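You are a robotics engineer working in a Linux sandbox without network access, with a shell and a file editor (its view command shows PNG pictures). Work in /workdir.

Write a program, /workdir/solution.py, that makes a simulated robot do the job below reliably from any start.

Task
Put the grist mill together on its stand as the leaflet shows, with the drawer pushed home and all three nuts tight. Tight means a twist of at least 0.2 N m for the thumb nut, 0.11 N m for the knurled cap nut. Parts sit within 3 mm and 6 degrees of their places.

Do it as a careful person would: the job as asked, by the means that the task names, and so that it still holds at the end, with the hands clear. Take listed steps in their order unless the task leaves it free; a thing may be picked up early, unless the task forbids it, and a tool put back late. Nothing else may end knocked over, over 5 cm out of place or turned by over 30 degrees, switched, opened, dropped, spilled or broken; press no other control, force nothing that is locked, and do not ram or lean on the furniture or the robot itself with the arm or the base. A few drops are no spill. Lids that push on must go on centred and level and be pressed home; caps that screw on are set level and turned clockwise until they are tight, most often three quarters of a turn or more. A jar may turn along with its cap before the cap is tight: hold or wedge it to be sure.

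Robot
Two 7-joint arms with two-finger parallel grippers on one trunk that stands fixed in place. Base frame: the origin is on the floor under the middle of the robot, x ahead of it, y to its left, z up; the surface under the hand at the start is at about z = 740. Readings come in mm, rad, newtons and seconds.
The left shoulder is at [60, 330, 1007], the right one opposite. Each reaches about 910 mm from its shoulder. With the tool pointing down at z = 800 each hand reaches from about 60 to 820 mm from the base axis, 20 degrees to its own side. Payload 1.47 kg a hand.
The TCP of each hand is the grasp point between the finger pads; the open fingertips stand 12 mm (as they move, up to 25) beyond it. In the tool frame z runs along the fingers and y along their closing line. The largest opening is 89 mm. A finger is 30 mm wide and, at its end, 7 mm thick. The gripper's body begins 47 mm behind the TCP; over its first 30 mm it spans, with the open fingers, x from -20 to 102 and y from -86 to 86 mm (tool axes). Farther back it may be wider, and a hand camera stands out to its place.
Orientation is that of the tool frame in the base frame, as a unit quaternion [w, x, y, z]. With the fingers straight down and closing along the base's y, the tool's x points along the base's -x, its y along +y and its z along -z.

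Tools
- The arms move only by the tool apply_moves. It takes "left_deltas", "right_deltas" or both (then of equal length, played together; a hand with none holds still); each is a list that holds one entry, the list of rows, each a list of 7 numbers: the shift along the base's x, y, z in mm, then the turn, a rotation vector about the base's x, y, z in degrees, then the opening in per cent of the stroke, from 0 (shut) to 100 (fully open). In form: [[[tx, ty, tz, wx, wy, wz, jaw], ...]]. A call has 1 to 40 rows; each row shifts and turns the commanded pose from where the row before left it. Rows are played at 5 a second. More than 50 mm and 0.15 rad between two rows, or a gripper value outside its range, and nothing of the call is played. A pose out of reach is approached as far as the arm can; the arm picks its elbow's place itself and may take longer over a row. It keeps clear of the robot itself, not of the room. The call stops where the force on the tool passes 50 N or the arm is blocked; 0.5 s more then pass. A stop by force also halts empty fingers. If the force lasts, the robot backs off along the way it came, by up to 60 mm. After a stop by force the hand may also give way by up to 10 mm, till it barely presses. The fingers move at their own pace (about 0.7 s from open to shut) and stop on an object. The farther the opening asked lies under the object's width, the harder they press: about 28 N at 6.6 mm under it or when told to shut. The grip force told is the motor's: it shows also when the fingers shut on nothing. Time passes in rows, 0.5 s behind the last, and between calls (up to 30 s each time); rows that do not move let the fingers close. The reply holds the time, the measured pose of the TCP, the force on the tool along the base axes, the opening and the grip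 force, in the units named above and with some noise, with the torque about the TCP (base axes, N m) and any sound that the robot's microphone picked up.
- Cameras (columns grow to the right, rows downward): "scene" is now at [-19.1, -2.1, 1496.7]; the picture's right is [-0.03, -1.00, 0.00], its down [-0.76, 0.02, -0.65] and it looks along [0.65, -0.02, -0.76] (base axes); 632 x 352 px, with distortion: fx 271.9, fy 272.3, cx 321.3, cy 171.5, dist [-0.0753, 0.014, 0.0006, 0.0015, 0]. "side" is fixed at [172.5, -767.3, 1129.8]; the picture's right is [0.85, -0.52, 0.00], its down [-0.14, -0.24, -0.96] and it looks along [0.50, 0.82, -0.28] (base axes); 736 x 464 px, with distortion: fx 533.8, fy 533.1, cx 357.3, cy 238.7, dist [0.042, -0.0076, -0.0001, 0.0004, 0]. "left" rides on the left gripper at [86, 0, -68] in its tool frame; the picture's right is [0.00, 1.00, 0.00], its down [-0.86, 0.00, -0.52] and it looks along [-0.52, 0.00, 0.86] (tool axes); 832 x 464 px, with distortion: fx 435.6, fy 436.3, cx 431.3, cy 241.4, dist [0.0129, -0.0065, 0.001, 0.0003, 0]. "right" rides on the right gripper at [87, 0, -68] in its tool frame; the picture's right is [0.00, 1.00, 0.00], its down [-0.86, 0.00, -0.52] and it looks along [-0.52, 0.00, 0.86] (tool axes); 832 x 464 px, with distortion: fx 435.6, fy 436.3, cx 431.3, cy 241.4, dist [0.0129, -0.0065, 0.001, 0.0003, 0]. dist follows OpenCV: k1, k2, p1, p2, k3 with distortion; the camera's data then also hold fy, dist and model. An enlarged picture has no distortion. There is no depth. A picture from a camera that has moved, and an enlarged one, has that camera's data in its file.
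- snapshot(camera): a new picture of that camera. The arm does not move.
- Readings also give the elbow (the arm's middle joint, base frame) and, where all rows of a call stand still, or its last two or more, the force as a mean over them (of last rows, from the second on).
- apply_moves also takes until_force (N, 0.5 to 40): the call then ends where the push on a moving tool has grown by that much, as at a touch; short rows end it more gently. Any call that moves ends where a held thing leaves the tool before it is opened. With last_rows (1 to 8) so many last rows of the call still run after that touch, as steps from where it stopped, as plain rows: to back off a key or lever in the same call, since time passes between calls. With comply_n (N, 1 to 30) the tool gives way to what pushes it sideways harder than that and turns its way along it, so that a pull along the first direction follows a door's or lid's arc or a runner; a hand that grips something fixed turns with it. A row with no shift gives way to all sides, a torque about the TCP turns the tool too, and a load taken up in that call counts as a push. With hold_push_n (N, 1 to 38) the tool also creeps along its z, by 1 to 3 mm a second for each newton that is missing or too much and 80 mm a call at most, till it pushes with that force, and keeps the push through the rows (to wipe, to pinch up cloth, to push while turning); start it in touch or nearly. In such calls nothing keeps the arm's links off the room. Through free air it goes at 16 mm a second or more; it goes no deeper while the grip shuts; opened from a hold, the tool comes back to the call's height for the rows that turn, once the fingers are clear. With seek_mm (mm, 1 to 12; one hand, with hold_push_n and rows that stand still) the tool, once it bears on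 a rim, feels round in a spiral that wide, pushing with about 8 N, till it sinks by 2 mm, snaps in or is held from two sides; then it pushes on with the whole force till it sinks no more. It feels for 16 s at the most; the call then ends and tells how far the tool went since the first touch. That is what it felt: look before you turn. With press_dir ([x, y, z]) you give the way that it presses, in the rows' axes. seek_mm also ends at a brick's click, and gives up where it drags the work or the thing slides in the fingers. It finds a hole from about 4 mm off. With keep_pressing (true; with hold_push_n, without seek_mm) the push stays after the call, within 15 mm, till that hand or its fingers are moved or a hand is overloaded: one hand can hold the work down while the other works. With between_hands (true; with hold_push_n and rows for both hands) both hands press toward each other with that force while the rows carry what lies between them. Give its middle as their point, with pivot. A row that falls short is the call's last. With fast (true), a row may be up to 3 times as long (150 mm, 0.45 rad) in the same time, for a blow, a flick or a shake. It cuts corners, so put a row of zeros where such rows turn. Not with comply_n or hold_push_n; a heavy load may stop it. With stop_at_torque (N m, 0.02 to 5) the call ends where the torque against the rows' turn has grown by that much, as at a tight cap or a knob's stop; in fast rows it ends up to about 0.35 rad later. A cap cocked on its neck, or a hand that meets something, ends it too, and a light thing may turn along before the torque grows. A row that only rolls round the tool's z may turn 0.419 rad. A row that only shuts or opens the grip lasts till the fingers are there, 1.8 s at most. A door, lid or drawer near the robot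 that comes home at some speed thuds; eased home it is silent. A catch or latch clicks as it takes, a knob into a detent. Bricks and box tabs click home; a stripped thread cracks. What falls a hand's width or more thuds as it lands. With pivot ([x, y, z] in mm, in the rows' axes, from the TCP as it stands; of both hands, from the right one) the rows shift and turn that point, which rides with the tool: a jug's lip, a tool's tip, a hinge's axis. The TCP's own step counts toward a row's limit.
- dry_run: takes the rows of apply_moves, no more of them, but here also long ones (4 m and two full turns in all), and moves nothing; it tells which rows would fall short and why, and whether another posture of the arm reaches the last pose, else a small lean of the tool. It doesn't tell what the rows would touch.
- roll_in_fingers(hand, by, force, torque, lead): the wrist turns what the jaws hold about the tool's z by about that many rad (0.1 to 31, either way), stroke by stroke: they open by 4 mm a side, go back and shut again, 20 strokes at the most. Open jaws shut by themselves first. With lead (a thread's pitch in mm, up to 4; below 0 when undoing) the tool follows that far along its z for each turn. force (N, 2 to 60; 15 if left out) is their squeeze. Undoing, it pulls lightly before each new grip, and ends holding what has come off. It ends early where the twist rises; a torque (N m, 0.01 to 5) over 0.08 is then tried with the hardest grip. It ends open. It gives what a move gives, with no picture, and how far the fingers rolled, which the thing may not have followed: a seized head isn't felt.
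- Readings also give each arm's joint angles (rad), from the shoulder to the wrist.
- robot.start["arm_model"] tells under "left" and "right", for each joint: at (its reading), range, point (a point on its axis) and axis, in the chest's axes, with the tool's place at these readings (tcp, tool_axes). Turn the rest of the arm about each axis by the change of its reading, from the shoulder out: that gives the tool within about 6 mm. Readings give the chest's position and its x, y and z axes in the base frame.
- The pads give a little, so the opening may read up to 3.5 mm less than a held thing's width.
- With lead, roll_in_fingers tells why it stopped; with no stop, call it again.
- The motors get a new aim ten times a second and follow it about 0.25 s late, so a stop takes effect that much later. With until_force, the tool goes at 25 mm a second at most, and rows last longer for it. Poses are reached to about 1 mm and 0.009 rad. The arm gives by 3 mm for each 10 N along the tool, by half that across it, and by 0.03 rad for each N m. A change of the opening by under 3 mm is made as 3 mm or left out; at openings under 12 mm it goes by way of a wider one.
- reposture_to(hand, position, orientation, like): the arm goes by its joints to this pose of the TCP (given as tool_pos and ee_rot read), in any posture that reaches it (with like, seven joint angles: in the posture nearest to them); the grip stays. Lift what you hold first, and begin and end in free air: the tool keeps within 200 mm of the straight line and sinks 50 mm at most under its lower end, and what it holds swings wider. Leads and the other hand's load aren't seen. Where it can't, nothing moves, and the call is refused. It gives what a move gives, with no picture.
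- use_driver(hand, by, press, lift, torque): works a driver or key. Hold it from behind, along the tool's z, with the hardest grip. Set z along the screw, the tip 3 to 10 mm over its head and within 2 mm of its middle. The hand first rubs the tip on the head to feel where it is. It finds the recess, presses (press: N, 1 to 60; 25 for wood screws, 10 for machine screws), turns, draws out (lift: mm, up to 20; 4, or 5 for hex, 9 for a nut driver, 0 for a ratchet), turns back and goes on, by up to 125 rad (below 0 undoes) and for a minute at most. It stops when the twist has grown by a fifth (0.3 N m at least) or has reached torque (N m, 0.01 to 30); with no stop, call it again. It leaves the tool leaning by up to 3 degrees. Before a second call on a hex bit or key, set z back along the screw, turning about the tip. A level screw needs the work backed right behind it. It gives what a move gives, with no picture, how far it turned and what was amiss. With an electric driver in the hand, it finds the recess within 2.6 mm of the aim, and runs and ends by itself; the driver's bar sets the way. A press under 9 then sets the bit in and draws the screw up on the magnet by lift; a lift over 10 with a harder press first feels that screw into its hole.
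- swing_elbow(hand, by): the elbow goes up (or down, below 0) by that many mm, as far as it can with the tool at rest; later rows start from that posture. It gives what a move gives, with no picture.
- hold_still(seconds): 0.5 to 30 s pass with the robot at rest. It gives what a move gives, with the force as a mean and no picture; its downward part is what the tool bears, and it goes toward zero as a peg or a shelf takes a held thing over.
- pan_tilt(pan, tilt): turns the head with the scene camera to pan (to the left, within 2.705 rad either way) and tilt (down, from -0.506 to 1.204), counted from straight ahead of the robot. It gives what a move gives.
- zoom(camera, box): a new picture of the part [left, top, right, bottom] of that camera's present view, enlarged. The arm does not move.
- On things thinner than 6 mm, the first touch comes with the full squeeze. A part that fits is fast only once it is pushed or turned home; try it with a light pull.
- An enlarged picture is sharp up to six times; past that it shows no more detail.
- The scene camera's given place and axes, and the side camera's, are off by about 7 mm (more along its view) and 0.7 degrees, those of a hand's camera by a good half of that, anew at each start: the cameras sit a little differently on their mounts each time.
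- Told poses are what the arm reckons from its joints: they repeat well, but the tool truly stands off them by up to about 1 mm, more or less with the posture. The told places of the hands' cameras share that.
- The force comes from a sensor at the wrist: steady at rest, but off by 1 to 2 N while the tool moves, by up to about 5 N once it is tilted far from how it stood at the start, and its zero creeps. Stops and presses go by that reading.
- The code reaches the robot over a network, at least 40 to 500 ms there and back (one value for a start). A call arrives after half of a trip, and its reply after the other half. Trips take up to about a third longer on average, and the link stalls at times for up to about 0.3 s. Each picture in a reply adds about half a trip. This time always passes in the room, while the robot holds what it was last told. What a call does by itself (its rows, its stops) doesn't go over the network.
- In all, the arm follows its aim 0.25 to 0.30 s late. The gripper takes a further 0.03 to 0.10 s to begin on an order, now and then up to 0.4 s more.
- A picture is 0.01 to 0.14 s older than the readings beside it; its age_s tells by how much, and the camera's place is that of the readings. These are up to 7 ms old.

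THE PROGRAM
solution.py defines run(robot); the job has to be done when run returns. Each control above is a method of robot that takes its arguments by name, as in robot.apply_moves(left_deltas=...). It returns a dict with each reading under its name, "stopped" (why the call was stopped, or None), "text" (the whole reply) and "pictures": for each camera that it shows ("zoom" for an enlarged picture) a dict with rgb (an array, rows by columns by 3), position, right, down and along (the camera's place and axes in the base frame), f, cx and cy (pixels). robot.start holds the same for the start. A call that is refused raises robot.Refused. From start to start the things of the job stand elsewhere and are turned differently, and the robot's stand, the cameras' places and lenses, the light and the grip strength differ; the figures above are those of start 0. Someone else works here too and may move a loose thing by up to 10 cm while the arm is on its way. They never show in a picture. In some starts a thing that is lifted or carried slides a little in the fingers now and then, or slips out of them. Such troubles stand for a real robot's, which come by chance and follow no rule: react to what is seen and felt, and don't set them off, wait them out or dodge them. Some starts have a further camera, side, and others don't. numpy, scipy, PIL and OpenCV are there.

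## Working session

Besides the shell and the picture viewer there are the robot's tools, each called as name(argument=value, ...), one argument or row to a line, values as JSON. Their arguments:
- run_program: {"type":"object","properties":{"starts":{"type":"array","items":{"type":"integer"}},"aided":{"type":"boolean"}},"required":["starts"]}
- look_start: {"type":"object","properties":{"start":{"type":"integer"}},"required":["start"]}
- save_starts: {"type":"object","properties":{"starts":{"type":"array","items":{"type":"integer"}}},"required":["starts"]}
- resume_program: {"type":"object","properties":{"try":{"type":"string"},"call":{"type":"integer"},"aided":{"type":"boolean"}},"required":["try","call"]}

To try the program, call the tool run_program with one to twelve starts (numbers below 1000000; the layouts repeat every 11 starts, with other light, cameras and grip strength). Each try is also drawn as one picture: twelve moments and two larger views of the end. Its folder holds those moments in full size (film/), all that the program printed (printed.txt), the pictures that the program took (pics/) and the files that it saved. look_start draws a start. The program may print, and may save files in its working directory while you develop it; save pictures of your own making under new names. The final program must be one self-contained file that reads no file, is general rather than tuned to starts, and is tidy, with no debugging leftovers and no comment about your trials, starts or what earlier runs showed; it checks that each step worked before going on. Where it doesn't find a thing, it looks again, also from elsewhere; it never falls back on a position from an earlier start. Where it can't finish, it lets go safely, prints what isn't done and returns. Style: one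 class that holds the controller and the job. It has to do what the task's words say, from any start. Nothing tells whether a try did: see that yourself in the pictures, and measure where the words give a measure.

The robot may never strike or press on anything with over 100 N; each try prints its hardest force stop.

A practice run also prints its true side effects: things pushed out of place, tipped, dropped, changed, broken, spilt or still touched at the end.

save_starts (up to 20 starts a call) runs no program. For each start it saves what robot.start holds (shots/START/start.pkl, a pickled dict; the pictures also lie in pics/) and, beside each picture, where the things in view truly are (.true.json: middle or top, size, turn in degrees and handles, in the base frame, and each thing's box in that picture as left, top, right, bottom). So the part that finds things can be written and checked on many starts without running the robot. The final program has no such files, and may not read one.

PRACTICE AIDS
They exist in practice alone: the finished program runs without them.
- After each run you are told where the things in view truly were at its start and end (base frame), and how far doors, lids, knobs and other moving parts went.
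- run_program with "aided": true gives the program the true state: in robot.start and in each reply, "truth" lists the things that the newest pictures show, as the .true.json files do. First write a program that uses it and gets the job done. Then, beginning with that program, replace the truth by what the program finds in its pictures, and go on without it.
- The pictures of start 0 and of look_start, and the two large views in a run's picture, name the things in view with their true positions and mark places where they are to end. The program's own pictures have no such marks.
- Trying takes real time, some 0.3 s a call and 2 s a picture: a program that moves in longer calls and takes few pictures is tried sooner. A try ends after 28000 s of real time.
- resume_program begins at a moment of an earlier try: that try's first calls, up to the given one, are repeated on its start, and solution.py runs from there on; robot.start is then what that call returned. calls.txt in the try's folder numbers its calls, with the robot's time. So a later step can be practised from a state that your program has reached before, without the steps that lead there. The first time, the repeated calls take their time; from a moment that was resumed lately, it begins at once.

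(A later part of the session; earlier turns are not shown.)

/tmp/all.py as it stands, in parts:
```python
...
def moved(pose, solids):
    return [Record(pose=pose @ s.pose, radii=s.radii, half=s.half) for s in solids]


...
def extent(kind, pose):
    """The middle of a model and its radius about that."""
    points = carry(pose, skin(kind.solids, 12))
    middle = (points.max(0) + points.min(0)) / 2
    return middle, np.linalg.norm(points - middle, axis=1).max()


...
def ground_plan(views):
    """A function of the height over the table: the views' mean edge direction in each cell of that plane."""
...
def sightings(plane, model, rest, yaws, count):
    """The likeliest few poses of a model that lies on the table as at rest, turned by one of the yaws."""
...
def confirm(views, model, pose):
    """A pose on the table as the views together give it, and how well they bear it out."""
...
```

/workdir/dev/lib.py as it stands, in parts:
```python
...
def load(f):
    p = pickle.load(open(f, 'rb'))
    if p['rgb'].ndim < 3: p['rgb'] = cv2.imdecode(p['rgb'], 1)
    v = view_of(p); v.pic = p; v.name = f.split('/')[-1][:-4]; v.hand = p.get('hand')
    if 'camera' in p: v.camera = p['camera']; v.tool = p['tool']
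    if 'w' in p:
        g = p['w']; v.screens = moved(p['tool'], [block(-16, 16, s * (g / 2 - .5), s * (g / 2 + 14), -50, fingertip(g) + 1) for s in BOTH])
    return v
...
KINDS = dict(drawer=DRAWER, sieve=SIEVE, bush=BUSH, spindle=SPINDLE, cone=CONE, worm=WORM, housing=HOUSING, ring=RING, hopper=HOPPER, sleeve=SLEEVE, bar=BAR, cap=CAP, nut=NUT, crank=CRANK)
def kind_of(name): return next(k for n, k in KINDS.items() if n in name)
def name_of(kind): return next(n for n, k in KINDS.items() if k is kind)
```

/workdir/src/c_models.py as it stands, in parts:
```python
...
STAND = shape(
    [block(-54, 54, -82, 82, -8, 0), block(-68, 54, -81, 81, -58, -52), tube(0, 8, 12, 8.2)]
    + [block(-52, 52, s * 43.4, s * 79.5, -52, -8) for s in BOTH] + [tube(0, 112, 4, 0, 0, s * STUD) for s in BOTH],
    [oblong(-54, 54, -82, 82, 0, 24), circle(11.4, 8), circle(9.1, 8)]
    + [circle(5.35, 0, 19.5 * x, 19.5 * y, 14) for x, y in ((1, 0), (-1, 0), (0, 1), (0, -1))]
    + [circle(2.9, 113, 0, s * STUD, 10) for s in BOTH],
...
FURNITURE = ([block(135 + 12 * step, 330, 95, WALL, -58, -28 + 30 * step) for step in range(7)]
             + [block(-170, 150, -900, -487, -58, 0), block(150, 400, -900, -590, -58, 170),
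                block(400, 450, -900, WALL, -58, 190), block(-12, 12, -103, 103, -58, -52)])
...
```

run_program(
  starts=[11,12,13,14,15,16,17,18,19,20,21],
  aided=true,
)

```text
start 11: the program ran to its end; ended at 112 s after 80 calls; force stops 0; side effects: none; picture: runs/016_start11/film.png
truly, at the start (base frame, mm): grits drawer middle [565.0, 263.0, 760.0], turned -160.0 degrees; sieve ring middle [719.0, 437.0, 745.0], turned 85.0 degrees; brass bush middle [494.0, -316.0, 748.0], turned -40.0 degrees; brass bush middle [771.0, -146.0, 748.0], turned 152.0 degrees; mill spindle middle [731.0, -345.0, 816.0], turned -84.0 degrees; cone burr middle [553.0, -319.0, 751.0], turned 148.0 degrees; feed worm middle [481.0, -74.0, 752.0], turned 128.0 degrees; burr housing middle [681.0, 130.0, 758.0], turned 6.0 degrees; ring burr middle [455.0, 190.0, 751.0], turned 8.0 degrees; enamel hopper middle [693.0, 264.0, 763.0], turned 86.0 degrees; spacer sleeve middle [720.0, -236.0, 790.0], turned -84.0 degrees; spacer sleeve middle [725.0, -286.0, 790.0], turned -84.0 degrees; bridge bar middle [671.0, -301.0, 760.0], turned -84.0 degrees; mill crank middle [469.0, 83.0, 759.0], turned 79.0 degrees; thumb nut middle [537.0, -88.0, 746.0], turned -12.0 degrees; thumb nut middle [879.0, -284.0, 746.0], turned 175.0 degrees
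truly, at the end (base frame, mm): grits drawer middle [565.0, 263.0, 760.0], turned -160.0 degrees; sieve ring middle [719.0, 437.0, 745.0], turned 85.0 degrees; brass bush middle [494.0, -316.0, 748.0], turned -40.0 degrees; brass bush middle [771.0, -146.0, 748.0], turned 152.0 degrees; mill spindle middle [731.0, -345.0, 816.0], turned -84.0 degrees; cone burr middle [553.0, -319.0, 751.0], turned 148.0 degrees; feed worm middle [481.0, -74.0, 752.0], turned 128.0 degrees; burr housing middle [681.0, 130.0, 758.0], turned 6.0 degrees; ring burr middle [455.0, 190.0, 751.0], turned 8.0 degrees; enamel hopper middle [693.0, 264.0, 763.0], turned 86.0 degrees; spacer sleeve middle [720.0, -236.0, 790.0], turned -84.0 degrees; spacer sleeve middle [725.0, -286.0, 790.0], turned -84.0 degrees; bridge bar middle [671.0, -301.0, 760.0], turned -84.0 degrees; mill crank middle [469.0, 83.0, 759.0], turned 79.0 degrees; thumb nut middle [537.0, -88.0, 746.0], turned -12.0 degrees; thumb nut middle [879.0, -284.0, 746.0], turned 175.0 degrees
#4 look left find
stand [628.3  -28.17 798.  ] rot[-0.  -0.   0.1] 0.48814431
#8 look left cal
#11 look left cal
#14 look left cal
#17 look left cal
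#20 look left cal
#23 look left cal
#27 look left cal
#32 look right cal
#35 look right cal
#38 look right cal
#41 look right cal
#44 look right cal
#47 look right cal
#51 look right cal
stand [628.28 -29.47 798.  ] rot[-0. -0. -0.] 3.6298017799999998
#56 look right sv
#59 look right sv
#62 look right sv
#65 look right sv
#70 look left sv
#73 look left sv
#76 look left sv
#79 look left sv
stand [628.28 -29.47 798.  ] rot[-0. -0. -0.] {'left': ('[ 1.98 -0.79  0.11] rot[ 0.   -0.01  0.07]', array([-0.59,  0.23, -0.92])), 'right': ('[ 1.01 -0.4  -6.47] rot[-0.21  0.24 -0.66]', array([ 0.59, -0.22,  1.06]))} 4.631206959 111.3

start 12: the program ran to its end; ended at 138 s after 80 calls; force stops 0; side effects: none; picture: runs/016_start12/film.png
truly, at the start (base frame, mm): grits drawer middle [578.0, 399.0, 760.0], turned 11.0 degrees; sieve ring middle [506.0, -73.0, 745.0], turned -124.0 degrees; brass bush middle [902.0, -203.0, 748.0], turned 162.0 degrees; brass bush middle [801.0, -286.0, 748.0], turned 149.0 degrees; mill spindle middle [676.0, -393.0, 816.0], turned -101.0 degrees; cone burr middle [518.0, -249.0, 751.0], turned 173.0 degrees; feed worm middle [453.0, -265.0, 752.0], turned -10.0 degrees; burr housing middle [658.0, 115.0, 758.0], turned 20.0 degrees; ring burr middle [542.0, 239.0, 751.0], turned 0.0 degrees; enamel hopper middle [718.0, 413.0, 763.0], turned 7.0 degrees; spacer sleeve middle [697.0, -286.0, 790.0], turned -101.0 degrees; spacer sleeve middle [688.0, -335.0, 790.0], turned -101.0 degrees; bridge bar middle [631.0, -334.0, 760.0], turned -101.0 degrees; mill crank middle [359.0, 235.0, 759.0], turned 49.0 degrees; thumb nut middle [505.0, 73.0, 746.0], turned -86.0 degrees; knurled cap nut middle [702.0, -202.0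, 747.0], turned 155.0 degrees
truly, at the end (base frame, mm): grits drawer middle [578.0, 399.0, 760.0], turned 11.0 degrees; sieve ring middle [506.0, -73.0, 745.0], turned -124.0 degrees; brass bush middle [902.0, -203.0, 748.0], turned 162.0 degrees; brass bush middle [801.0, -286.0, 748.0], turned 149.0 degrees; mill spindle middle [676.0, -393.0, 816.0], turned -101.0 degrees; cone burr middle [518.0, -249.0, 751.0], turned 173.0 degrees; feed worm middle [453.0, -265.0, 752.0], turned -10.0 degrees; burr housing middle [658.0, 115.0, 758.0], turned 20.0 degrees; ring burr middle [542.0, 239.0, 751.0], turned 0.0 degrees; enamel hopper middle [718.0, 413.0, 763.0], turned 7.0 degrees; spacer sleeve middle [697.0, -286.0, 790.0], turned -101.0 degrees; spacer sleeve middle [688.0, -335.0, 790.0], turned -101.0 degrees; bridge bar middle [631.0, -334.0, 760.0], turned -101.0 degrees; mill crank middle [359.0, 235.0, 759.0], turned 49.0 degrees; thumb nut middle [505.0, 73.0, 746.0], turned -86.0 degrees; knurled cap nut middle [702.0, -202.0, 747.0], turned 155.0 degrees
#4 look left find
stand [632.37 -28.85 798.  ] rot[-0.   -0.    0.17] 0.42779279000000003
#8 look left cal
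#11 look left cal
#14 look left cal
#17 look left cal
#20 look left cal
#23 look left cal
#27 look left cal
#32 look right cal
#35 look right cal
#38 look right cal
#41 look right cal
#44 look right cal
#47 look right cal
#51 look right cal
stand [628.04 -30.81 798.  ] rot[-0.   -0.    0.04] 3.5718693990000006
#56 look right sv
#59 look right sv
#62 look right sv
#65 look right sv
#70 look left sv
#73 look left sv
#76 look left sv
#79 look left sv
stand [628.04 -30.81 798.  ] rot[-0.   -0.    0.04] {'left': ('[2.32 2.85 1.52] rot[-0.24  0.12  0.15]', array([-0.03,  0.57, -0.19])), 'right': ('[5.12 1.07 2.78] rot[-0.1  -0.04  0.23]', array([ 0.04, -0.57,  0.09]))} 4.493523919 135.5

start 13: the program ran to its end; ended at 109 s after 80 calls; force stops 0; side effects: none; picture: runs/016_start13/film.png
truly, at the start (base frame, mm): grits drawer middle [348.0, 314.0, 760.0], turned 117.0 degrees; sieve ring middle [686.0, 128.0, 745.0], turned 48.0 degrees; brass bush middle [688.0, -482.0, 748.0], turned 92.0 degrees; brass bush middle [839.0, -355.0, 748.0], turned -52.0 degrees; mill spindle middle [745.0, -334.0, 816.0], turned -92.0 degrees; cone burr middle [719.0, -119.0, 751.0], turned 91.0 degrees; feed worm middle [884.0, -403.0, 752.0], turned -14.0 degrees; burr housing middle [391.0, 71.0, 758.0], turned -79.0 degrees; ring burr middle [525.0, 176.0, 751.0], turned -40.0 degrees; enamel hopper middle [621.0, 379.0, 763.0], turned -137.0 degrees; spacer sleeve middle [749.0, -224.0, 790.0], turned -92.0 degrees; spacer sleeve middle [747.0, -274.0, 790.0], turned -92.0 degrees; bridge bar middle [691.0, -282.0, 760.0], turned -92.0 degrees; mill crank middle [773.0, -32.0, 759.0], turned -42.0 degrees; thumb nut middle [615.0, -433.0, 746.0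], turned 110.0 degrees; thumb nut middle [558.0, -276.0, 746.0], turned 113.0 degrees
truly, at the end (base frame, mm): grits drawer middle [348.0, 314.0, 760.0], turned 117.0 degrees; sieve ring middle [686.0, 128.0, 745.0], turned 48.0 degrees; brass bush middle [688.0, -482.0, 748.0], turned 92.0 degrees; brass bush middle [839.0, -355.0, 748.0], turned -52.0 degrees; mill spindle middle [745.0, -334.0, 816.0], turned -92.0 degrees; cone burr middle [719.0, -119.0, 751.0], turned 91.0 degrees; feed worm middle [884.0, -403.0, 752.0], turned -14.0 degrees; burr housing middle [391.0, 71.0, 758.0], turned -79.0 degrees; ring burr middle [525.0, 176.0, 751.0], turned -40.0 degrees; enamel hopper middle [621.0, 379.0, 763.0], turned -137.0 degrees; spacer sleeve middle [749.0, -224.0, 790.0], turned -92.0 degrees; spacer sleeve middle [747.0, -274.0, 790.0], turned -92.0 degrees; bridge bar middle [691.0, -282.0, 760.0], turned -92.0 degrees; mill crank middle [773.0, -32.0, 759.0], turned -42.0 degrees; thumb nut middle [615.0, -433.0, 746.0], turned 110.0 degrees; thumb nut middle [558.0, -276.0, 746.0], turned 113.0 degrees
#4 look left find
stand [631.1  -32.31 798.  ] rot[-0.    0.   -0.41] 0.34127532999999993
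#8 look left cal
#11 look left cal
#14 look left cal
#17 look left cal
#20 look left cal
#23 look left cal
#27 look left cal
#32 look right cal
#35 look right cal
#38 look right cal
#41 look right cal
#44 look right cal
#47 look right cal
#51 look right cal
stand [627.79 -29.9  798.  ] rot[-0.    0.   -0.16] 3.378557039
#56 look right sv
#59 look right sv
#62 look right sv
#65 look right sv
#70 look left sv
#73 look left sv
#76 look left sv
#79 look left sv
stand [627.79 -29.9  798.  ] rot[-0.    0.   -0.16] {'left': ('[-3.41  1.86  4.16] rot[-0.13  0.32 -0.31]', array([-0.4 ,  0.14,  0.37])), 'right': ('[-3.87 -1.06 -1.49] rot[-0.1  -0.12  0.22]', array([ 0.41, -0.15,  0.37]))} 4.340068489 108.1

start 14: the program ran to its end; ended at 99 s after 70 calls; force stops 0; side effects: none; picture: runs/016_start14/film.png
truly, at the start (base frame, mm): grits drawer middle [626.0, 314.0, 760.0], turned -95.0 degrees; sieve ring middle [560.0, 141.0, 745.0], turned 53.0 degrees; brass bush middle [762.0, 68.0, 748.0], turned -13.0 degrees; brass bush middle [536.0, -267.0, 748.0], turned -173.0 degrees; mill spindle middle [734.0, -293.0, 816.0], turned -88.0 degrees; cone burr middle [522.0, -4.0, 751.0], turned 131.0 degrees; feed worm middle [577.0, -131.0, 752.0], turned -110.0 degrees; burr housing middle [769.0, 239.0, 758.0], turned -99.0 degrees; ring burr middle [531.0, 496.0, 751.0], turned -35.0 degrees; enamel hopper middle [728.0, 447.0, 763.0], turned -87.0 degrees; spacer sleeve middle [731.0, -183.0, 790.0], turned -88.0 degrees; spacer sleeve middle [733.0, -233.0, 790.0], turned -88.0 degrees; bridge bar middle [677.0, -245.0, 760.0], turned -88.0 degrees; mill crank middle [396.0, 185.0, 759.0], turned 109.0 degrees; thumb nut middle [598.0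, -190.0, 746.0], turned -144.0 degrees; thumb nut middle [519.0, -205.0, 746.0], turned -19.0 degrees
truly, at the end (base frame, mm): grits drawer middle [626.0, 314.0, 760.0], turned -95.0 degrees; sieve ring middle [560.0, 141.0, 745.0], turned 53.0 degrees; brass bush middle [762.0, 68.0, 748.0], turned -13.0 degrees; brass bush middle [536.0, -267.0, 748.0], turned -173.0 degrees; mill spindle middle [734.0, -293.0, 816.0], turned -88.0 degrees; cone burr middle [522.0, -4.0, 751.0], turned 131.0 degrees; feed worm middle [577.0, -131.0, 752.0], turned -110.0 degrees; burr housing middle [769.0, 239.0, 758.0], turned -99.0 degrees; ring burr middle [531.0, 496.0, 751.0], turned -35.0 degrees; enamel hopper middle [728.0, 447.0, 763.0], turned -87.0 degrees; spacer sleeve middle [731.0, -183.0, 790.0], turned -88.0 degrees; spacer sleeve middle [733.0, -233.0, 790.0], turned -88.0 degrees; bridge bar middle [677.0, -245.0, 760.0], turned -88.0 degrees; mill crank middle [396.0, 185.0, 759.0], turned 109.0 degrees; thumb nut middle [598.0, -190.0, 746.0], turned -144.0 degrees; thumb nut middle [519.0, -205.0, 746.0], turned -19.0 degrees
#4 look left find
stand [678.7   18.67 798.  ] rot[ 0.  -0.  -0.2] 0.50460211
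#8 look left cal
#11 look left cal
#14 look left cal
#17 look left cal
#20 look left cal
#24 look left cal
#29 look right cal
#32 look right cal
#35 look right cal
#38 look right cal
#41 look right cal
stand [678.93  20.08 798.  ] rot[ 0.   -0.    0.21] 3.302509159
#46 look right sv
#49 look right sv
#52 look right sv
#55 look right sv
#60 look left sv
#63 look left sv
#66 look left sv
#69 look left sv
stand [678.93  20.08 798.  ] rot[ 0.   -0.    0.21] {'left': ('[-2.52 -1.    7.02] rot[ 0.02 -0.05  0.34]', array([ 0.13, -0.88,  0.18])), 'right': ('[0.94 0.34 2.  ] rot[-0.12  0.17 -0.02]', array([-0.13,  0.88, -0.59]))} 4.241569919 97.4

start 15: the program ran to its end; ended at 137 s after 77 calls; force stops 0; side effects: none; picture: runs/016_start15/film.png
truly, at the start (base frame, mm): grits drawer middle [430.0, 404.0, 760.0], turned -121.0 degrees; sieve ring middle [338.0, 71.0, 745.0], turned -124.0 degrees; brass bush middle [817.0, -184.0, 748.0], turned -113.0 degrees; brass bush middle [440.0, -200.0, 748.0], turned -94.0 degrees; mill spindle middle [708.0, -325.0, 816.0], turned -67.0 degrees; cone burr middle [762.0, -505.0, 751.0], turned 111.0 degrees; feed worm middle [723.0, -145.0, 752.0], turned 4.0 degrees; burr housing middle [599.0, 130.0, 758.0], turned -171.0 degrees; ring burr middle [502.0, -98.0, 751.0], turned 154.0 degrees; enamel hopper middle [698.0, 253.0, 763.0], turned -169.0 degrees; spacer sleeve middle [664.0, -224.0, 790.0], turned -67.0 degrees; spacer sleeve middle [684.0, -270.0, 790.0], turned -67.0 degrees; bridge bar middle [636.0, -301.0, 760.0], turned -67.0 degrees; mill crank middle [578.0, 294.0, 759.0], turned -119.0 degrees; thumb nut middle [749.0, -70.0, 746.0], turned -100.0 degrees; thumb nut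 middle [874.0, -455.0, 746.0], turned 116.0 degrees
truly, at the end (base frame, mm): grits drawer middle [430.0, 404.0, 760.0], turned -121.0 degrees; sieve ring middle [338.0, 71.0, 745.0], turned -124.0 degrees; brass bush middle [817.0, -184.0, 748.0], turned -113.0 degrees; brass bush middle [440.0, -200.0, 748.0], turned -94.0 degrees; mill spindle middle [708.0, -325.0, 816.0], turned -67.0 degrees; cone burr middle [762.0, -505.0, 751.0], turned 111.0 degrees; feed worm middle [723.0, -145.0, 752.0], turned 4.0 degrees; burr housing middle [599.0, 130.0, 758.0], turned -171.0 degrees; ring burr middle [502.0, -98.0, 751.0], turned 154.0 degrees; enamel hopper middle [698.0, 253.0, 763.0], turned -169.0 degrees; spacer sleeve middle [664.0, -224.0, 790.0], turned -67.0 degrees; spacer sleeve middle [684.0, -270.0, 790.0], turned -67.0 degrees; bridge bar middle [636.0, -301.0, 760.0], turned -67.0 degrees; mill crank middle [578.0, 294.0, 759.0], turned -119.0 degrees; thumb nut middle [749.0, -70.0, 746.0], turned -100.0 degrees; thumb nut middle [874.0, -455.0, 746.0], turned 116.0 degrees
#4 look left find
stand [627.77 -81.46 798.  ] rot[-0.   0.  -0.1] 0.4829229
#8 look left cal
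#11 look left cal
#14 look left cal
#17 look left cal
#20 look left cal
#24 look left cal
#29 look right cal
#32 look right cal
#35 look right cal
#38 look right cal
#41 look right cal
#44 look right cal
#48 look right cal
stand [628.09 -80.43 798.  ] rot[-0.    0.   -0.12] 3.5188655090000003
#52 look right sv
#55 look right sv
#58 look right sv
#61 look right sv
#66 look left sv
#69 look left sv
#72 look left sv
#76 look left sv
stand [628.09 -80.43 798.  ] rot[-0.    0.   -0.12] {'left': ('[-2.18 -1.14  3.28] rot[-0.05  0.17 -0.07]', array([ 0.12, -0.22,  0.07])), 'right': ('[ 1.54  1.1  -5.06] rot[-0.07  0.42  0.01]', array([-0.12,  0.22,  0.18]))} 4.395334017 134.5

start 16: the program ran to its end; ended at 98 s after 70 calls; force stops 0; side effects: none; picture: runs/016_start16/film.png
truly, at the start (base frame, mm): grits drawer middle [572.0, 393.0, 760.0], turned -104.0 degrees; sieve ring middle [538.0, 5.0, 745.0], turned 71.0 degrees; brass bush middle [562.0, -194.0, 748.0], turned 157.0 degrees; brass bush middle [371.0, -124.0, 748.0], turned 71.0 degrees; mill spindle middle [788.0, -314.0, 816.0], turned -72.0 degrees; cone burr middle [542.0, -131.0, 751.0], turned 129.0 degrees; feed worm middle [630.0, -169.0, 752.0], turned 111.0 degrees; burr housing middle [697.0, 242.0, 758.0], turned 163.0 degrees; ring burr middle [550.0, 126.0, 751.0], turned 26.0 degrees; enamel hopper middle [748.0, 446.0, 763.0], turned -146.0 degrees; spacer sleeve middle [754.0, -209.0, 790.0], turned -72.0 degrees; spacer sleeve middle [769.0, -257.0, 790.0], turned -72.0 degrees; bridge bar middle [719.0, -284.0, 760.0], turned -72.0 degrees; mill crank middle [845.0, 25.0, 759.0], turned 15.0 degrees; thumb nut middle [679.0, -125.0, 746.0], turned -86.0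 degrees; thumb nut middle [502.0, -249.0, 746.0], turned -48.0 degrees
truly, at the end (base frame, mm): grits drawer middle [572.0, 393.0, 760.0], turned -104.0 degrees; sieve ring middle [538.0, 5.0, 745.0], turned 71.0 degrees; brass bush middle [562.0, -194.0, 748.0], turned 157.0 degrees; brass bush middle [371.0, -124.0, 748.0], turned 71.0 degrees; mill spindle middle [788.0, -314.0, 816.0], turned -72.0 degrees; cone burr middle [542.0, -131.0, 751.0], turned 129.0 degrees; feed worm middle [630.0, -169.0, 752.0], turned 111.0 degrees; burr housing middle [697.0, 242.0, 758.0], turned 163.0 degrees; ring burr middle [550.0, 126.0, 751.0], turned 26.0 degrees; enamel hopper middle [748.0, 446.0, 763.0], turned -146.0 degrees; spacer sleeve middle [754.0, -209.0, 790.0], turned -72.0 degrees; spacer sleeve middle [769.0, -257.0, 790.0], turned -72.0 degrees; bridge bar middle [719.0, -284.0, 760.0], turned -72.0 degrees; mill crank middle [845.0, 25.0, 759.0], turned 15.0 degrees; thumb nut middle [679.0, -125.0, 746.0], turned -86.0 degrees; thumb nut middle [502.0, -249.0, 746.0], turned -48.0 degrees
#4 look left find
stand [678.69  25.08 798.  ] rot[0.   0.   0.34] 0.5277415200000001
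#8 look left cal
#11 look left cal
#14 look left cal
#17 look left cal
#20 look left cal
#24 look left cal
#29 look right cal
#32 look right cal
#35 look right cal
#38 look right cal
#41 look right cal
stand [678.17  20.32 798.  ] rot[0.  0.  0.1] 3.462806299
#46 look right sv
#49 look right sv
#52 look right sv
#55 look right sv
#60 look left sv
#63 look left sv
#66 look left sv
#69 look left sv
stand [678.17  20.32 798.  ] rot[0.  0.  0.1] {'left': ('[ 3.36 -0.02 -1.73] rot[-0.08  0.2   0.18]', array([-0.21, -0.13, -0.19])), 'right': ('[-0.88  0.72 -5.9 ] rot[ 0.34  0.09 -0.04]', array([0.22, 0.14, 0.26]))} 4.372139579 97.0

start 17: the program ran to its end; ended at 118 s after 80 calls; force stops 0; side effects: none; picture: runs/016_start17/film.png
truly, at the start (base frame, mm): grits drawer middle [479.0, 342.0, 760.0], turned 3.0 degrees; sieve ring middle [777.0, -10.0, 745.0], turned -156.0 degrees; brass bush middle [393.0, -80.0, 748.0], turned -105.0 degrees; brass bush middle [515.0, -399.0, 748.0], turned -29.0 degrees; mill spindle middle [762.0, -326.0, 816.0], turned -103.0 degrees; cone burr middle [540.0, -169.0, 751.0], turned 125.0 degrees; feed worm middle [635.0, -385.0, 752.0], turned 90.0 degrees; burr housing middle [734.0, 176.0, 758.0], turned -88.0 degrees; ring burr middle [567.0, 229.0, 751.0], turned 75.0 degrees; enamel hopper middle [706.0, 423.0, 763.0], turned -29.0 degrees; spacer sleeve middle [786.0, -219.0, 790.0], turned -103.0 degrees; spacer sleeve middle [775.0, -268.0, 790.0], turned -103.0 degrees; bridge bar middle [718.0, -265.0, 760.0], turned -103.0 degrees; mill crank middle [556.0, 122.0, 759.0], turned 114.0 degrees; thumb nut middle [465.0, -252.0, 746.0], turned -10.0 degrees; thumb nut middle [465.0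, 26.0, 746.0], turned 33.0 degrees
truly, at the end (base frame, mm): grits drawer middle [479.0, 342.0, 760.0], turned 3.0 degrees; sieve ring middle [777.0, -10.0, 745.0], turned -156.0 degrees; brass bush middle [393.0, -80.0, 748.0], turned -105.0 degrees; brass bush middle [515.0, -399.0, 748.0], turned -29.0 degrees; mill spindle middle [762.0, -326.0, 816.0], turned -103.0 degrees; cone burr middle [540.0, -169.0, 751.0], turned 125.0 degrees; feed worm middle [635.0, -385.0, 752.0], turned 90.0 degrees; burr housing middle [734.0, 176.0, 758.0], turned -88.0 degrees; ring burr middle [567.0, 229.0, 751.0], turned 75.0 degrees; enamel hopper middle [706.0, 423.0, 763.0], turned -29.0 degrees; spacer sleeve middle [786.0, -219.0, 790.0], turned -103.0 degrees; spacer sleeve middle [775.0, -268.0, 790.0], turned -103.0 degrees; bridge bar middle [718.0, -265.0, 760.0], turned -103.0 degrees; mill crank middle [556.0, 122.0, 759.0], turned 114.0 degrees; thumb nut middle [465.0, -252.0, 746.0], turned -10.0 degrees; thumb nut middle [465.0, 26.0, 746.0], turned 33.0 degrees
#4 look left find
stand [628.97 -31.45 798.  ] rot[-0.    0.    0.14] 0.5674035300000001
#8 look left cal
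#11 look left cal
#14 look left cal
#17 look left cal
#20 look left cal
#23 look left cal
#27 look left cal
#32 look right cal
#35 look right cal
#38 look right cal
#41 look right cal
#44 look right cal
#47 look right cal
#51 look right cal
stand [628.15 -30.14 798.  ] rot[-0.    0.   -0.05] 3.700276839
#56 look right sv
#59 look right sv
#62 look right sv
#65 look right sv
#70 look left sv
#73 look left sv
#76 look left sv
#79 look left sv
stand [628.15 -30.14 798.  ] rot[-0.    0.   -0.05] {'left': ('[-1.74  0.44 -0.9 ] rot[0.   0.02 0.26]', array([-0.13, -0.03, -0.46])), 'right': ('[-1.34  1.17  3.37] rot[-0.12  0.26 -0.12]', array([0.13, 0.03, 0.51]))} 4.6284667090000005 116.9

start 18: the program ran to its end; ended at 143 s after 80 calls; force stops 0; side effects: none; picture: runs/016_start18/film.png
truly, at the start (base frame, mm): grits drawer middle [483.0, 362.0, 760.0], turned -161.0 degrees; sieve ring middle [511.0, 75.0, 745.0], turned 37.0 degrees; brass bush middle [669.0, 102.0, 748.0], turned -83.0 degrees; brass bush middle [449.0, 6.0, 748.0], turned -18.0 degrees; mill spindle middle [705.0, -284.0, 816.0], turned -84.0 degrees; cone burr middle [727.0, 80.0, 751.0], turned -157.0 degrees; feed worm middle [887.0, -106.0, 752.0], turned -104.0 degrees; burr housing middle [688.0, 238.0, 758.0], turned 169.0 degrees; ring burr middle [510.0, 176.0, 751.0], turned -137.0 degrees; enamel hopper middle [705.0, 411.0, 763.0], turned -2.0 degrees; spacer sleeve middle [695.0, -174.0, 790.0], turned -84.0 degrees; spacer sleeve middle [700.0, -224.0, 790.0], turned -84.0 degrees; bridge bar middle [645.0, -239.0, 760.0], turned -84.0 degrees; mill crank middle [460.0, -70.0, 759.0], turned 147.0 degrees; thumb nut middle [749.0, 1.0, 746.0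], turned 0.0 degrees; thumb nut middle [808.0, -68.0, 746.0], turned 93.0 degrees
truly, at the end (base frame, mm): grits drawer middle [483.0, 362.0, 760.0], turned -161.0 degrees; sieve ring middle [511.0, 75.0, 745.0], turned 37.0 degrees; brass bush middle [669.0, 102.0, 748.0], turned -83.0 degrees; brass bush middle [449.0, 6.0, 748.0], turned -18.0 degrees; mill spindle middle [705.0, -284.0, 816.0], turned -84.0 degrees; cone burr middle [727.0, 80.0, 751.0], turned -157.0 degrees; feed worm middle [887.0, -106.0, 752.0], turned -104.0 degrees; burr housing middle [688.0, 238.0, 758.0], turned 169.0 degrees; ring burr middle [510.0, 176.0, 751.0], turned -137.0 degrees; enamel hopper middle [705.0, 411.0, 763.0], turned -2.0 degrees; spacer sleeve middle [695.0, -174.0, 790.0], turned -84.0 degrees; spacer sleeve middle [700.0, -224.0, 790.0], turned -84.0 degrees; bridge bar middle [645.0, -239.0, 760.0], turned -84.0 degrees; mill crank middle [460.0, -70.0, 759.0], turned 147.0 degrees; thumb nut middle [749.0, 1.0, 746.0], turned 0.0 degrees; thumb nut middle [808.0, -68.0, 746.0], turned 93.0 degrees
#4 look left find
stand [623.42 -29.56 798.  ] rot[-0.   -0.   -0.48] 0.36282706000000003
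#8 look left cal
#11 look left cal
#14 look left cal
#17 look left cal
#20 look left cal
#23 look left cal
#27 look left cal
#32 look right cal
#35 look right cal
#38 look right cal
#41 look right cal
#44 look right cal
#47 look right cal
#51 look right cal
stand [627.99 -30.22 798.  ] rot[-0.   -0.   -0.01] 3.3439934399999998
#56 look right sv
#59 look right sv
#62 look right sv
#65 look right sv
#70 look left sv
#73 look left sv
#76 look left sv
#79 look left sv
stand [627.99 -30.22 798.  ] rot[-0.   -0.   -0.01] {'left': ('[ 1.19 -4.58  6.49] rot[-0.03 -0.13 -0.13]', array([-0.14,  0.17, -0.47])), 'right': ('[-2.43  3.54 -5.53] rot[-0.04  0.14  0.16]', array([ 0.13, -0.17,  0.04]))} 4.31788254 140.8

start 19: the program ran to its end; ended at 118 s after 80 calls; force stops 0; side effects: none; picture: runs/016_start19/film.png
truly, at the start (base frame, mm): grits drawer middle [445.0, 304.0, 760.0], turned -7.0 degrees; sieve ring middle [426.0, -44.0, 745.0], turned -4.0 degrees; brass bush middle [795.0, -131.0, 748.0], turned -94.0 degrees; brass bush middle [504.0, -105.0, 748.0], turned -127.0 degrees; mill spindle middle [697.0, -366.0, 816.0], turned -91.0 degrees; cone burr middle [843.0, -293.0, 751.0], turned -93.0 degrees; feed worm middle [363.0, -311.0, 752.0], turned 59.0 degrees; burr housing middle [626.0, 180.0, 758.0], turned 151.0 degrees; ring burr middle [741.0, 55.0, 751.0], turned 94.0 degrees; enamel hopper middle [697.0, 347.0, 763.0], turned -163.0 degrees; spacer sleeve middle [699.0, -256.0, 790.0], turned -91.0 degrees; spacer sleeve middle [698.0, -306.0, 790.0], turned -91.0 degrees; bridge bar middle [642.0, -315.0, 760.0], turned -91.0 degrees; mill crank middle [790.0, -85.0, 759.0], turned -2.0 degrees; thumb nut middle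 [510.0, -43.0, 746.0], turned 45.0 degrees; thumb nut middle [685.0, -149.0, 746.0], turned -92.0 degrees
truly, at the end (base frame, mm): grits drawer middle [445.0, 304.0, 760.0], turned -7.0 degrees; sieve ring middle [426.0, -44.0, 745.0], turned -4.0 degrees; brass bush middle [795.0, -131.0, 748.0], turned -94.0 degrees; brass bush middle [504.0, -105.0, 748.0], turned -127.0 degrees; mill spindle middle [697.0, -366.0, 816.0], turned -91.0 degrees; cone burr middle [843.0, -293.0, 751.0], turned -93.0 degrees; feed worm middle [363.0, -311.0, 752.0], turned 59.0 degrees; burr housing middle [626.0, 180.0, 758.0], turned 151.0 degrees; ring burr middle [741.0, 55.0, 751.0], turned 94.0 degrees; enamel hopper middle [697.0, 347.0, 763.0], turned -163.0 degrees; spacer sleeve middle [699.0, -256.0, 790.0], turned -91.0 degrees; spacer sleeve middle [698.0, -306.0, 790.0], turned -91.0 degrees; bridge bar middle [642.0, -315.0, 760.0], turned -91.0 degrees; mill crank middle [790.0, -85.0, 759.0], turned -2.0 degrees; thumb nut middle [510.0, -43.0, 746.0], turned 45.0 degrees; thumb nut middle [685.0, -149.0, 746.0], turned -92.0 degrees
#4 look left find
stand [626.49 -34.85 798.  ] rot[-0.  -0.  -0.3] 0.38572511000000004
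#8 look left cal
#11 look left cal
#14 look left cal
#17 look left cal
#20 look left cal
#23 look left cal
#27 look left cal
#32 look right cal
#35 look right cal
#38 look right cal
#41 look right cal
#44 look right cal
#47 look right cal
#51 look right cal
stand [628.27 -30.36 798.  ] rot[-0.   -0.   -0.02] 3.494583289
#56 look right sv
#59 look right sv
#62 look right sv
#65 look right sv
#70 look left sv
#73 look left sv
#76 look left sv
#79 look left sv
stand [628.27 -30.36 798.  ] rot[-0.   -0.   -0.02] {'left': ('[-3.73 -1.1   0.23] rot[ 0.06 -0.15 -0.18]', array([ 0.32, -0.22,  0.67])), 'right': ('[-0.73 -1.4  -3.23] rot[ 0.21 -0.11  0.41]', array([-0.32,  0.21,  1.05]))} 4.482813489000001 116.4

start 20: the program crashed; ended at 4 s after 1 calls; force stops 0; side effects: none; picture: runs/016_start20/film.png
truly, at the start (base frame, mm): grits drawer middle [466.0, 471.0, 760.0], turned -94.0 degrees; sieve ring middle [474.0, 217.0, 745.0], turned 17.0 degrees; brass bush middle [602.0, -193.0, 748.0], turned 87.0 degrees; brass bush middle [804.0, -8.0, 748.0], turned -138.0 degrees; mill spindle middle [746.0, -225.0, 816.0], turned -90.0 degrees; cone burr middle [483.0, -333.0, 751.0], turned -92.0 degrees; feed worm middle [493.0, 99.0, 752.0], turned 84.0 degrees; burr housing middle [722.0, 320.0, 758.0], turned -77.0 degrees; ring burr middle [405.0, 335.0, 751.0], turned -3.0 degrees; enamel hopper middle [703.0, 483.0, 763.0], turned -104.0 degrees; spacer sleeve middle [746.0, -115.0, 790.0], turned -90.0 degrees; spacer sleeve middle [746.0, -165.0, 790.0], turned -90.0 degrees; bridge bar middle [690.0, -175.0, 760.0], turned -90.0 degrees; mill crank middle [759.0, 82.0, 759.0], turned 131.0 degrees; thumb nut middle [626.0, -49.0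, 746.0], turned -69.0 degrees; thumb nut middle [529.0, -79.0, 746.0], turned -68.0 degrees
truly, at the end (base frame, mm): grits drawer middle [466.0, 471.0, 760.0], turned -94.0 degrees; sieve ring middle [474.0, 217.0, 745.0], turned 17.0 degrees; brass bush middle [602.0, -193.0, 748.0], turned 87.0 degrees; brass bush middle [804.0, -8.0, 748.0], turned -138.0 degrees; mill spindle middle [746.0, -225.0, 816.0], turned -90.0 degrees; cone burr middle [483.0, -333.0, 751.0], turned -92.0 degrees; feed worm middle [493.0, 99.0, 752.0], turned 84.0 degrees; burr housing middle [722.0, 320.0, 758.0], turned -77.0 degrees; ring burr middle [405.0, 335.0, 751.0], turned -3.0 degrees; enamel hopper middle [703.0, 483.0, 763.0], turned -104.0 degrees; spacer sleeve middle [746.0, -115.0, 790.0], turned -90.0 degrees; spacer sleeve middle [746.0, -165.0, 790.0], turned -90.0 degrees; bridge bar middle [690.0, -175.0, 760.0], turned -90.0 degrees; mill crank middle [759.0, 82.0, 759.0], turned 131.0 degrees; thumb nut middle [626.0, -49.0, 746.0], turned -69.0 degrees; thumb nut middle [529.0, -79.0, 746.0], turned -68.0 degrees
Traceback (most recent call last):
  File "solution.py", line 1201, in run
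    m.tag = 'find'; m.find_stand(); print('stand', fmt(m.stand), time.process_time() - t)
                    ~~~~~~~~~~~~^^
  File "solution.py", line 942, in find_stand
    views = [view for view in [self.look_down(hand, x, y)] if view]
                               ~~~~~~~~~~~~~~^^^^^^^^^^^^
  File "solution.py", line 936, in look_down
    if self.face(hand, np.array([x, y, TABLE]), [(180, -31, 430), (180, -31, 390)]):
       ~~~~~~~~~^^^^^^^^^^^^^^^^^^^^^^^^^^^^^^^^^^^^^^^^^^^^^^^^^^^^^^^^^^^^^^^^^^^
  File "solution.py", line 931, in face
    self.travel(hand, stance.joints)
    ~~~~~~~~~~~^^^^^^^^^^^^^^^^^^^^^
  File "solution.py", line 847, in travel
    for joints in self.route(hand, goal):
                  ~~~~~~~~~~^^^^^^^^^^^^
  File "solution.py", line 828, in route
    raise RuntimeError("there is no clear way for the arm")
RuntimeError: there is no clear way for the arm

start 21: the program ran to its end; ended at 120 s after 77 calls; force stops 0; side effects: none; picture: runs/016_start21/film.png
truly, at the start (base frame, mm): grits drawer middle [483.0, 345.0, 760.0], turned -147.0 degrees; sieve ring middle [673.0, 123.0, 745.0], turned 123.0 degrees; brass bush middle [866.0, -233.0, 748.0], turned 180.0 degrees; brass bush middle [542.0, -206.0, 748.0], turned -164.0 degrees; mill spindle middle [706.0, -374.0, 816.0], turned -83.0 degrees; cone burr middle [541.0, 59.0, 751.0], turned -110.0 degrees; feed worm middle [364.0, -153.0, 752.0], turned -102.0 degrees; burr housing middle [810.0, -104.0, 758.0], turned -164.0 degrees; ring burr middle [416.0, 134.0, 751.0], turned -49.0 degrees; enamel hopper middle [678.0, 245.0, 763.0], turned 96.0 degrees; spacer sleeve middle [692.0, -265.0, 790.0], turned -83.0 degrees; spacer sleeve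 middle [699.0, -314.0, 790.0], turned -83.0 degrees; bridge bar middle [644.0, -332.0, 760.0], turned -83.0 degrees; mill crank middle [714.0, -198.0, 759.0], turned -6.0 degrees; thumb nut middle [457.0, -121.0, 746.0], turned -93.0 degrees; thumb nut middle [472.0, -348.0, 746.0], turned -69.0 degrees
truly, at the end (base frame, mm): grits drawer middle [483.0, 345.0, 760.0], turned -147.0 degrees; sieve ring middle [673.0, 123.0, 745.0], turned 123.0 degrees; brass bush middle [866.0, -233.0, 748.0], turned 180.0 degrees; brass bush middle [542.0, -206.0, 748.0], turned -164.0 degrees; mill spindle middle [706.0, -374.0, 816.0], turned -83.0 degrees; cone burr middle [541.0, 59.0, 751.0], turned -110.0 degrees; feed worm middle [364.0, -153.0, 752.0], turned -102.0 degrees; burr housing middle [810.0, -104.0, 758.0], turned -164.0 degrees; ring burr middle [416.0, 134.0, 751.0], turned -49.0 degrees; enamel hopper middle [678.0, 245.0, 763.0], turned 96.0 degrees; spacer sleeve middle [692.0, -265.0, 790.0], turned -83.0 degrees; spacer sleeve middle [699.0, -314.0, 790.0], turned -83.0 degrees; bridge bar middle [644.0, -332.0, 760.0], turned -83.0 degrees; mill crank middle [714.0, -198.0, 759.0], turned -6.0 degrees; thumb nut middle [457.0, -121.0, 746.0], turned -93.0 degrees; thumb nut middle [472.0, -348.0, 746.0], turned -69.0 degrees
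#4 look left find
stand [626.15 -75.73 798.  ] rot[-0.   -0.    0.13] 0.5182965
#8 look left cal
#11 look left cal
#14 look left cal
#17 look left cal
#20 look left cal
#24 look left cal
#29 look right cal
#32 look right cal
#35 look right cal
#38 look right cal
#41 look right cal
#44 look right cal
#48 look right cal
stand [628.39 -80.11 798.  ] rot[-0.   -0.    0.16] 3.547154209
#52 look right sv
#55 look right sv
#58 look right sv
#61 look right sv
#66 look left sv
#69 look left sv
#72 look left sv
#76 look left sv
stand [628.39 -80.11 798.  ] rot[-0.   -0.    0.16] {'left': ('[ 4.71 -3.71  0.12] rot[-0.17 -0.08  0.24]', array([-0.02, -0.44, -0.71])), 'right': ('[-3.27  4.84 -2.44] rot[0.31 0.13 0.06]', array([ 0.02,  0.45, -0.07]))} 4.454062618999999 117.9
```

```bash
cd /workdir; cat > /tmp/s4.py <<'E'
import sys; sys.path.insert(0,'/workdir/dev')
from lib import *
for s in range(11):
    S=pickle.load(open(f'/workdir/shots/{s}/start.pkl','rb'))
    print(s,S['left_elbow'],S['left_tool_pos'],S['left_joint angles'],S['right_elbow'],S['right_tool_pos'],S['right_joint angles'])
E
python3 /tmp/s4.py; cat runs/016_start20/calls.txt | cut -c1-300
cat > dev/det.py <<'E'
import sys; sys.path.insert(0,'/workdir/dev')
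from lib import *
def survey_views(run):
    views=[load(f) for f in sorted(glob.glob(f'/workdir/runs/{run}/*_sv.pkl'))]
    stand=views[0].pic['stand']
    for v in views: v.screens += moved(stand, STAND.solids+FURNITURE)
    truth={}
    for v in views:
        for t in v.pic['truth']: truth[(t['name'],tuple(t['centre']))]=t
    return views,stand,list(truth.values())
E
cat > /tmp/s5.py <<'E'
import sys; sys.path.insert(0,'/workdir/dev')
from det import *
for s in sys.argv[1:]:
    views,stand,truth=survey_views(f'016_start{s}')
    t=time.time(); pl=ground_plan(views)
    print('start',s)
    for n,k in KINDS.items():
        if n in ('spindle','sleeve','bar'): continue
        yaws=range(0,k.period,6) if k.period>60 else [0]
        c=sorted([confirm(views,k,p) for p in sightings(pl,k,np.eye(4),yaws,8)],key=lambda r:-r.score)
        def what(r):
            m=extent(k,r.pose)[0]; d=[np.hypot(*(np.array(t['centre'][:2])-m[:2])) for t in truth]; i=np.argmin(d)
            return '%.2f %s(%.0f)'%(r.score,name_of(kind_of(truth[i]['name'])) if d[i]<30 else 'AT%s'%m[:2].round(0),min(99,d[i]))
        print('  %-8s'%n,' '.join(what(r) for r in c[:5]))
    print(time.time()-t)
E
python3 /tmp/s5.py 11 14 18
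```

```text
0 [24.0, 418.0, 1288.9] [359.2, 157.0, 1087.2] [0.986, -0.485, -0.349, 2.124, -0.162, 1.477, -2.452] [37.0, -431.2, 1285.9] [356.9, -161.2, 1118.6] [1.134, -0.51, -0.442, 2.028, -0.209, 1.58, -2.402]
1 [36.9, 423.0, 1289.1] [361.5, 150.5, 1095.8] [1.101, -0.48, -0.426, 2.08, -0.192, 1.504, -2.409] [37.0, -324.9, 1303.8] [345.3, -611.4, 1125.7] [-0.588, -0.248, -0.159, 1.841, -0.038, 1.543, 2.398]
2 [36.0, 353.0, 1303.1] [378.4, 101.4, 1098.0] [0.681, -0.288, -0.049, 1.963, -0.014, 1.466, -2.506] [74.1, -461.9, 1274.1] [414.3, -207.5, 1067.6] [1.391, -0.569, -0.799, 2.086, -0.4, 1.482, -2.428]
3 [33.2, 393.0, 1297.1] [368.9, 131.1, 1077.9] [0.942, -0.398, -0.297, 2.094, -0.115, 1.429, -2.457] [69.0, -470.2, 1269.1] [405.6, -222.6, 1100.0] [1.374, -0.607, -0.756, 2.019, -0.403, 1.588, -2.435]
4 [55.9, 337.1, 1305.0] [382.7, 83.3, 1152.6] [0.707, -0.204, -0.047, 1.723, -0.009, 1.623, -2.48] [53.0, -495.9, 1253.9] [389.4, -249.6, 1087.5] [1.318, -0.717, -0.724, 2.114, -0.45, 1.602, -2.428]
5 [48.1, 399.9, 1296.3] [367.6, 133.5, 1134.6] [1.101, -0.394, -0.403, 1.909, -0.15, 1.597, -2.421] [117.2, -413.1, 1287.0] [465.7, -166.1, 1055.5] [1.693, -0.387, -1.107, 1.929, -0.349, 1.405, -2.463]
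6 [41.8, 347.1, 1303.9] [380.9, 93.5, 1112.0] [0.67, -0.26, -0.03, 1.897, -0.009, 1.504, -2.499] [68.0, -472.0, 1268.9] [406.1, -222.3, 1090.4] [1.368, -0.613, -0.763, 2.049, -0.408, 1.562, -2.431]
7 [9.9, 419.9, 1285.8] [349.8, 176.2, 1115.4] [0.909, -0.52, -0.297, 2.073, -0.148, 1.571, -2.494] [89.9, -419.0, 1290.0] [432.8, -163.3, 1056.8] [1.461, -0.408, -0.862, 2.025, -0.311, 1.398, -2.447]
8 [40.1, 375.9, 1300.1] [374.6, 113.5, 1093.0] [0.909, -0.337, -0.25, 2.007, -0.082, 1.461, -2.461] [55.9, -490.0, 1257.9] [396.7, -237.9, 1060.2] [1.319, -0.684, -0.757, 2.173, -0.45, 1.51, -2.424]
9 [7.0, 436.9, 1280.0] [388.5, 251.4, 1080.6] [0.902, -0.56, -0.49, 2.157, -0.253, 1.491, -2.644] [60.0, -308.1, 1304.1] [400.4, -540.9, 1156.6] [-0.876, -0.229, 0.267, 1.728, 0.061, 1.635, 2.531]
10 [26.0, 369.0, 1299.9] [366.5, 138.1, 1158.5] [0.723, -0.347, -0.124, 1.834, -0.042, 1.653, -2.539] [13.1, -473.8, 1263.1] [326.2, -217.4, 1139.8] [1.114, -0.691, -0.426, 2.066, -0.269, 1.716, -2.402]
1 3.6 s reposture_to
start 11
  drawer   0.54 drawer(6) 0.50 drawer(13) 0.41 drawer(13) 0.40 drawer(19) 0.39 drawer(17)
  sieve    0.60 sieve(0) 0.33 hopper(1) 0.32 ring(1) 0.30 ring(13) 0.29 housing(6)
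  bush     0.72 bush(1) 0.68 bush(1) 0.46 cone(2) 0.32 AT[463.  47.](36) 0.27 AT[ 490. -226.](90)
  cone     0.67 cone(2) 0.46 worm(2) 0.37 bush(1) 0.32 bush(1) 0.31 nut(2)
  worm     0.57 worm(1) 0.50 bush(3) 0.45 cone(2) 0.40 bush(1) 0.36 bar(1)
  housing  0.66 housing(1) 0.38 housing(2) 0.35 housing(1) 0.33 housing(14) 0.24 housing(14)
  ring     0.67 ring(1) 0.58 ring(1) 0.57 ring(1) 0.37 housing(4) 0.36 sieve(7)
  hopper   0.59 hopper(1) 0.25 drawer(11) 0.23 drawer(13) 0.22 drawer(12) 0.20 hopper(11)
  cap      0.67 AT[ 494. -226.](90) 0.66 bush(1) 0.65 bush(1) 0.61 AT[463.  46.](37) 0.36 nut(3)
  nut      0.64 nut(1) 0.63 nut(1) 0.47 bush(3) 0.46 bush(3) 0.42 AT[464.  48.](35)
  crank    0.62 crank(1) 0.36 AT[ 671. -263.](38) 0.36 AT[ 755. -177.](35) 0.30 cone(29) 0.29 AT[ 807. -147.](36)
6.9837353229522705
start 14
  drawer   0.71 drawer(19) 0.70 drawer(3) 0.52 AT[657. 312.](31) 0.50 drawer(15) 0.42 drawer(9)
  sieve    0.63 sieve(1) 0.33 ring(6) 0.30 hopper(1) 0.26 housing(11) 0.25 housing(12)
  bush     0.69 bush(1) 0.68 bush(2) 0.36 AT[ 833. -348.](99) 0.35 AT[409. 150.](38) 0.25 nut(1)
  cone     0.58 cone(2) 0.36 worm(3) 0.35 bar(1) 0.29 bush(3) 0.27 nut(2)
  worm     0.60 worm(2) 0.39 cone(1) 0.38 bush(4) 0.38 bar(1) 0.35 AT[ 829. -341.](99)
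  housing  0.70 housing(1) 0.47 housing(1) 0.47 housing(1) 0.27 housing(10) 0.26 housing(13)
  ring     0.68 ring(1) 0.61 ring(1) 0.60 ring(1) 0.37 housing(6) 0.36 housing(6)
  hopper   0.66 hopper(1) 0.23 drawer(16) 0.21 drawer(12) 0.20 drawer(26) 0.19 hopper(10)
  cap      0.67 AT[ 832. -347.](99) 0.66 bush(1) 0.65 AT[409. 151.](37) 0.59 bush(3) 0.51 sieve(1)
  nut      0.72 nut(2) 0.64 nut(2) 0.44 bush(4) 0.44 AT[409. 152.](36) 0.42 AT[759. 173.](66)
  crank    0.61 crank(2) 0.38 nut(29) 0.36 AT[764.  33.](35) 0.30 AT[ 503. -267.](33) 0.29 AT[ 521. -297.](33)
6.300750970840454
start 18
  drawer   0.48 drawer(7) 0.45 drawer(14) 0.45 drawer(17) 0.36 drawer(14) 0.36 drawer(19)
  sieve    0.57 sieve(0) 0.32 ring(8) 0.29 housing(12) 0.28 ring(7) 0.28 ring(13)
  bush     0.64 bush(1) 0.60 bush(1) 0.49 worm(4) 0.38 cone(2) 0.35 AT[489. -89.](35)
  cone     0.55 cone(0) 0.48 worm(1) 0.36 bar(1) 0.30 nut(2) 0.27 bush(3)
  worm     0.56 worm(1) 0.42 bar(1) 0.38 cone(1) 0.36 bush(3) 0.33 AT[ 429. -252.](99)
  housing  0.70 housing(1) 0.37 housing(1) 0.36 housing(1) 0.31 housing(13) 0.27 housing(8)
  ring     0.68 ring(1) 0.55 ring(1) 0.54 ring(1) 0.35 housing(3) 0.34 sieve(4)
  hopper   0.51 hopper(1) 0.24 drawer(15) 0.20 drawer(14) 0.20 hopper(10) 0.15 drawer(2)
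  cap      0.63 bush(1) 0.61 bush(1) 0.61 AT[ 430. -257.](99) 0.45 AT[489. -91.](36) 0.37 cone(1)
  nut      0.61 nut(0) 0.60 nut(0) 0.40 bush(2) 0.39 AT[489. -89.](34) 0.34 cone(1)
  crank    0.57 crank(0) 0.34 AT[640.  85.](34) 0.33 AT[429. -25.](37) 0.33 AT[685.  71.](35) 0.32 AT[460. -29.](37)
6.585129261016846
```

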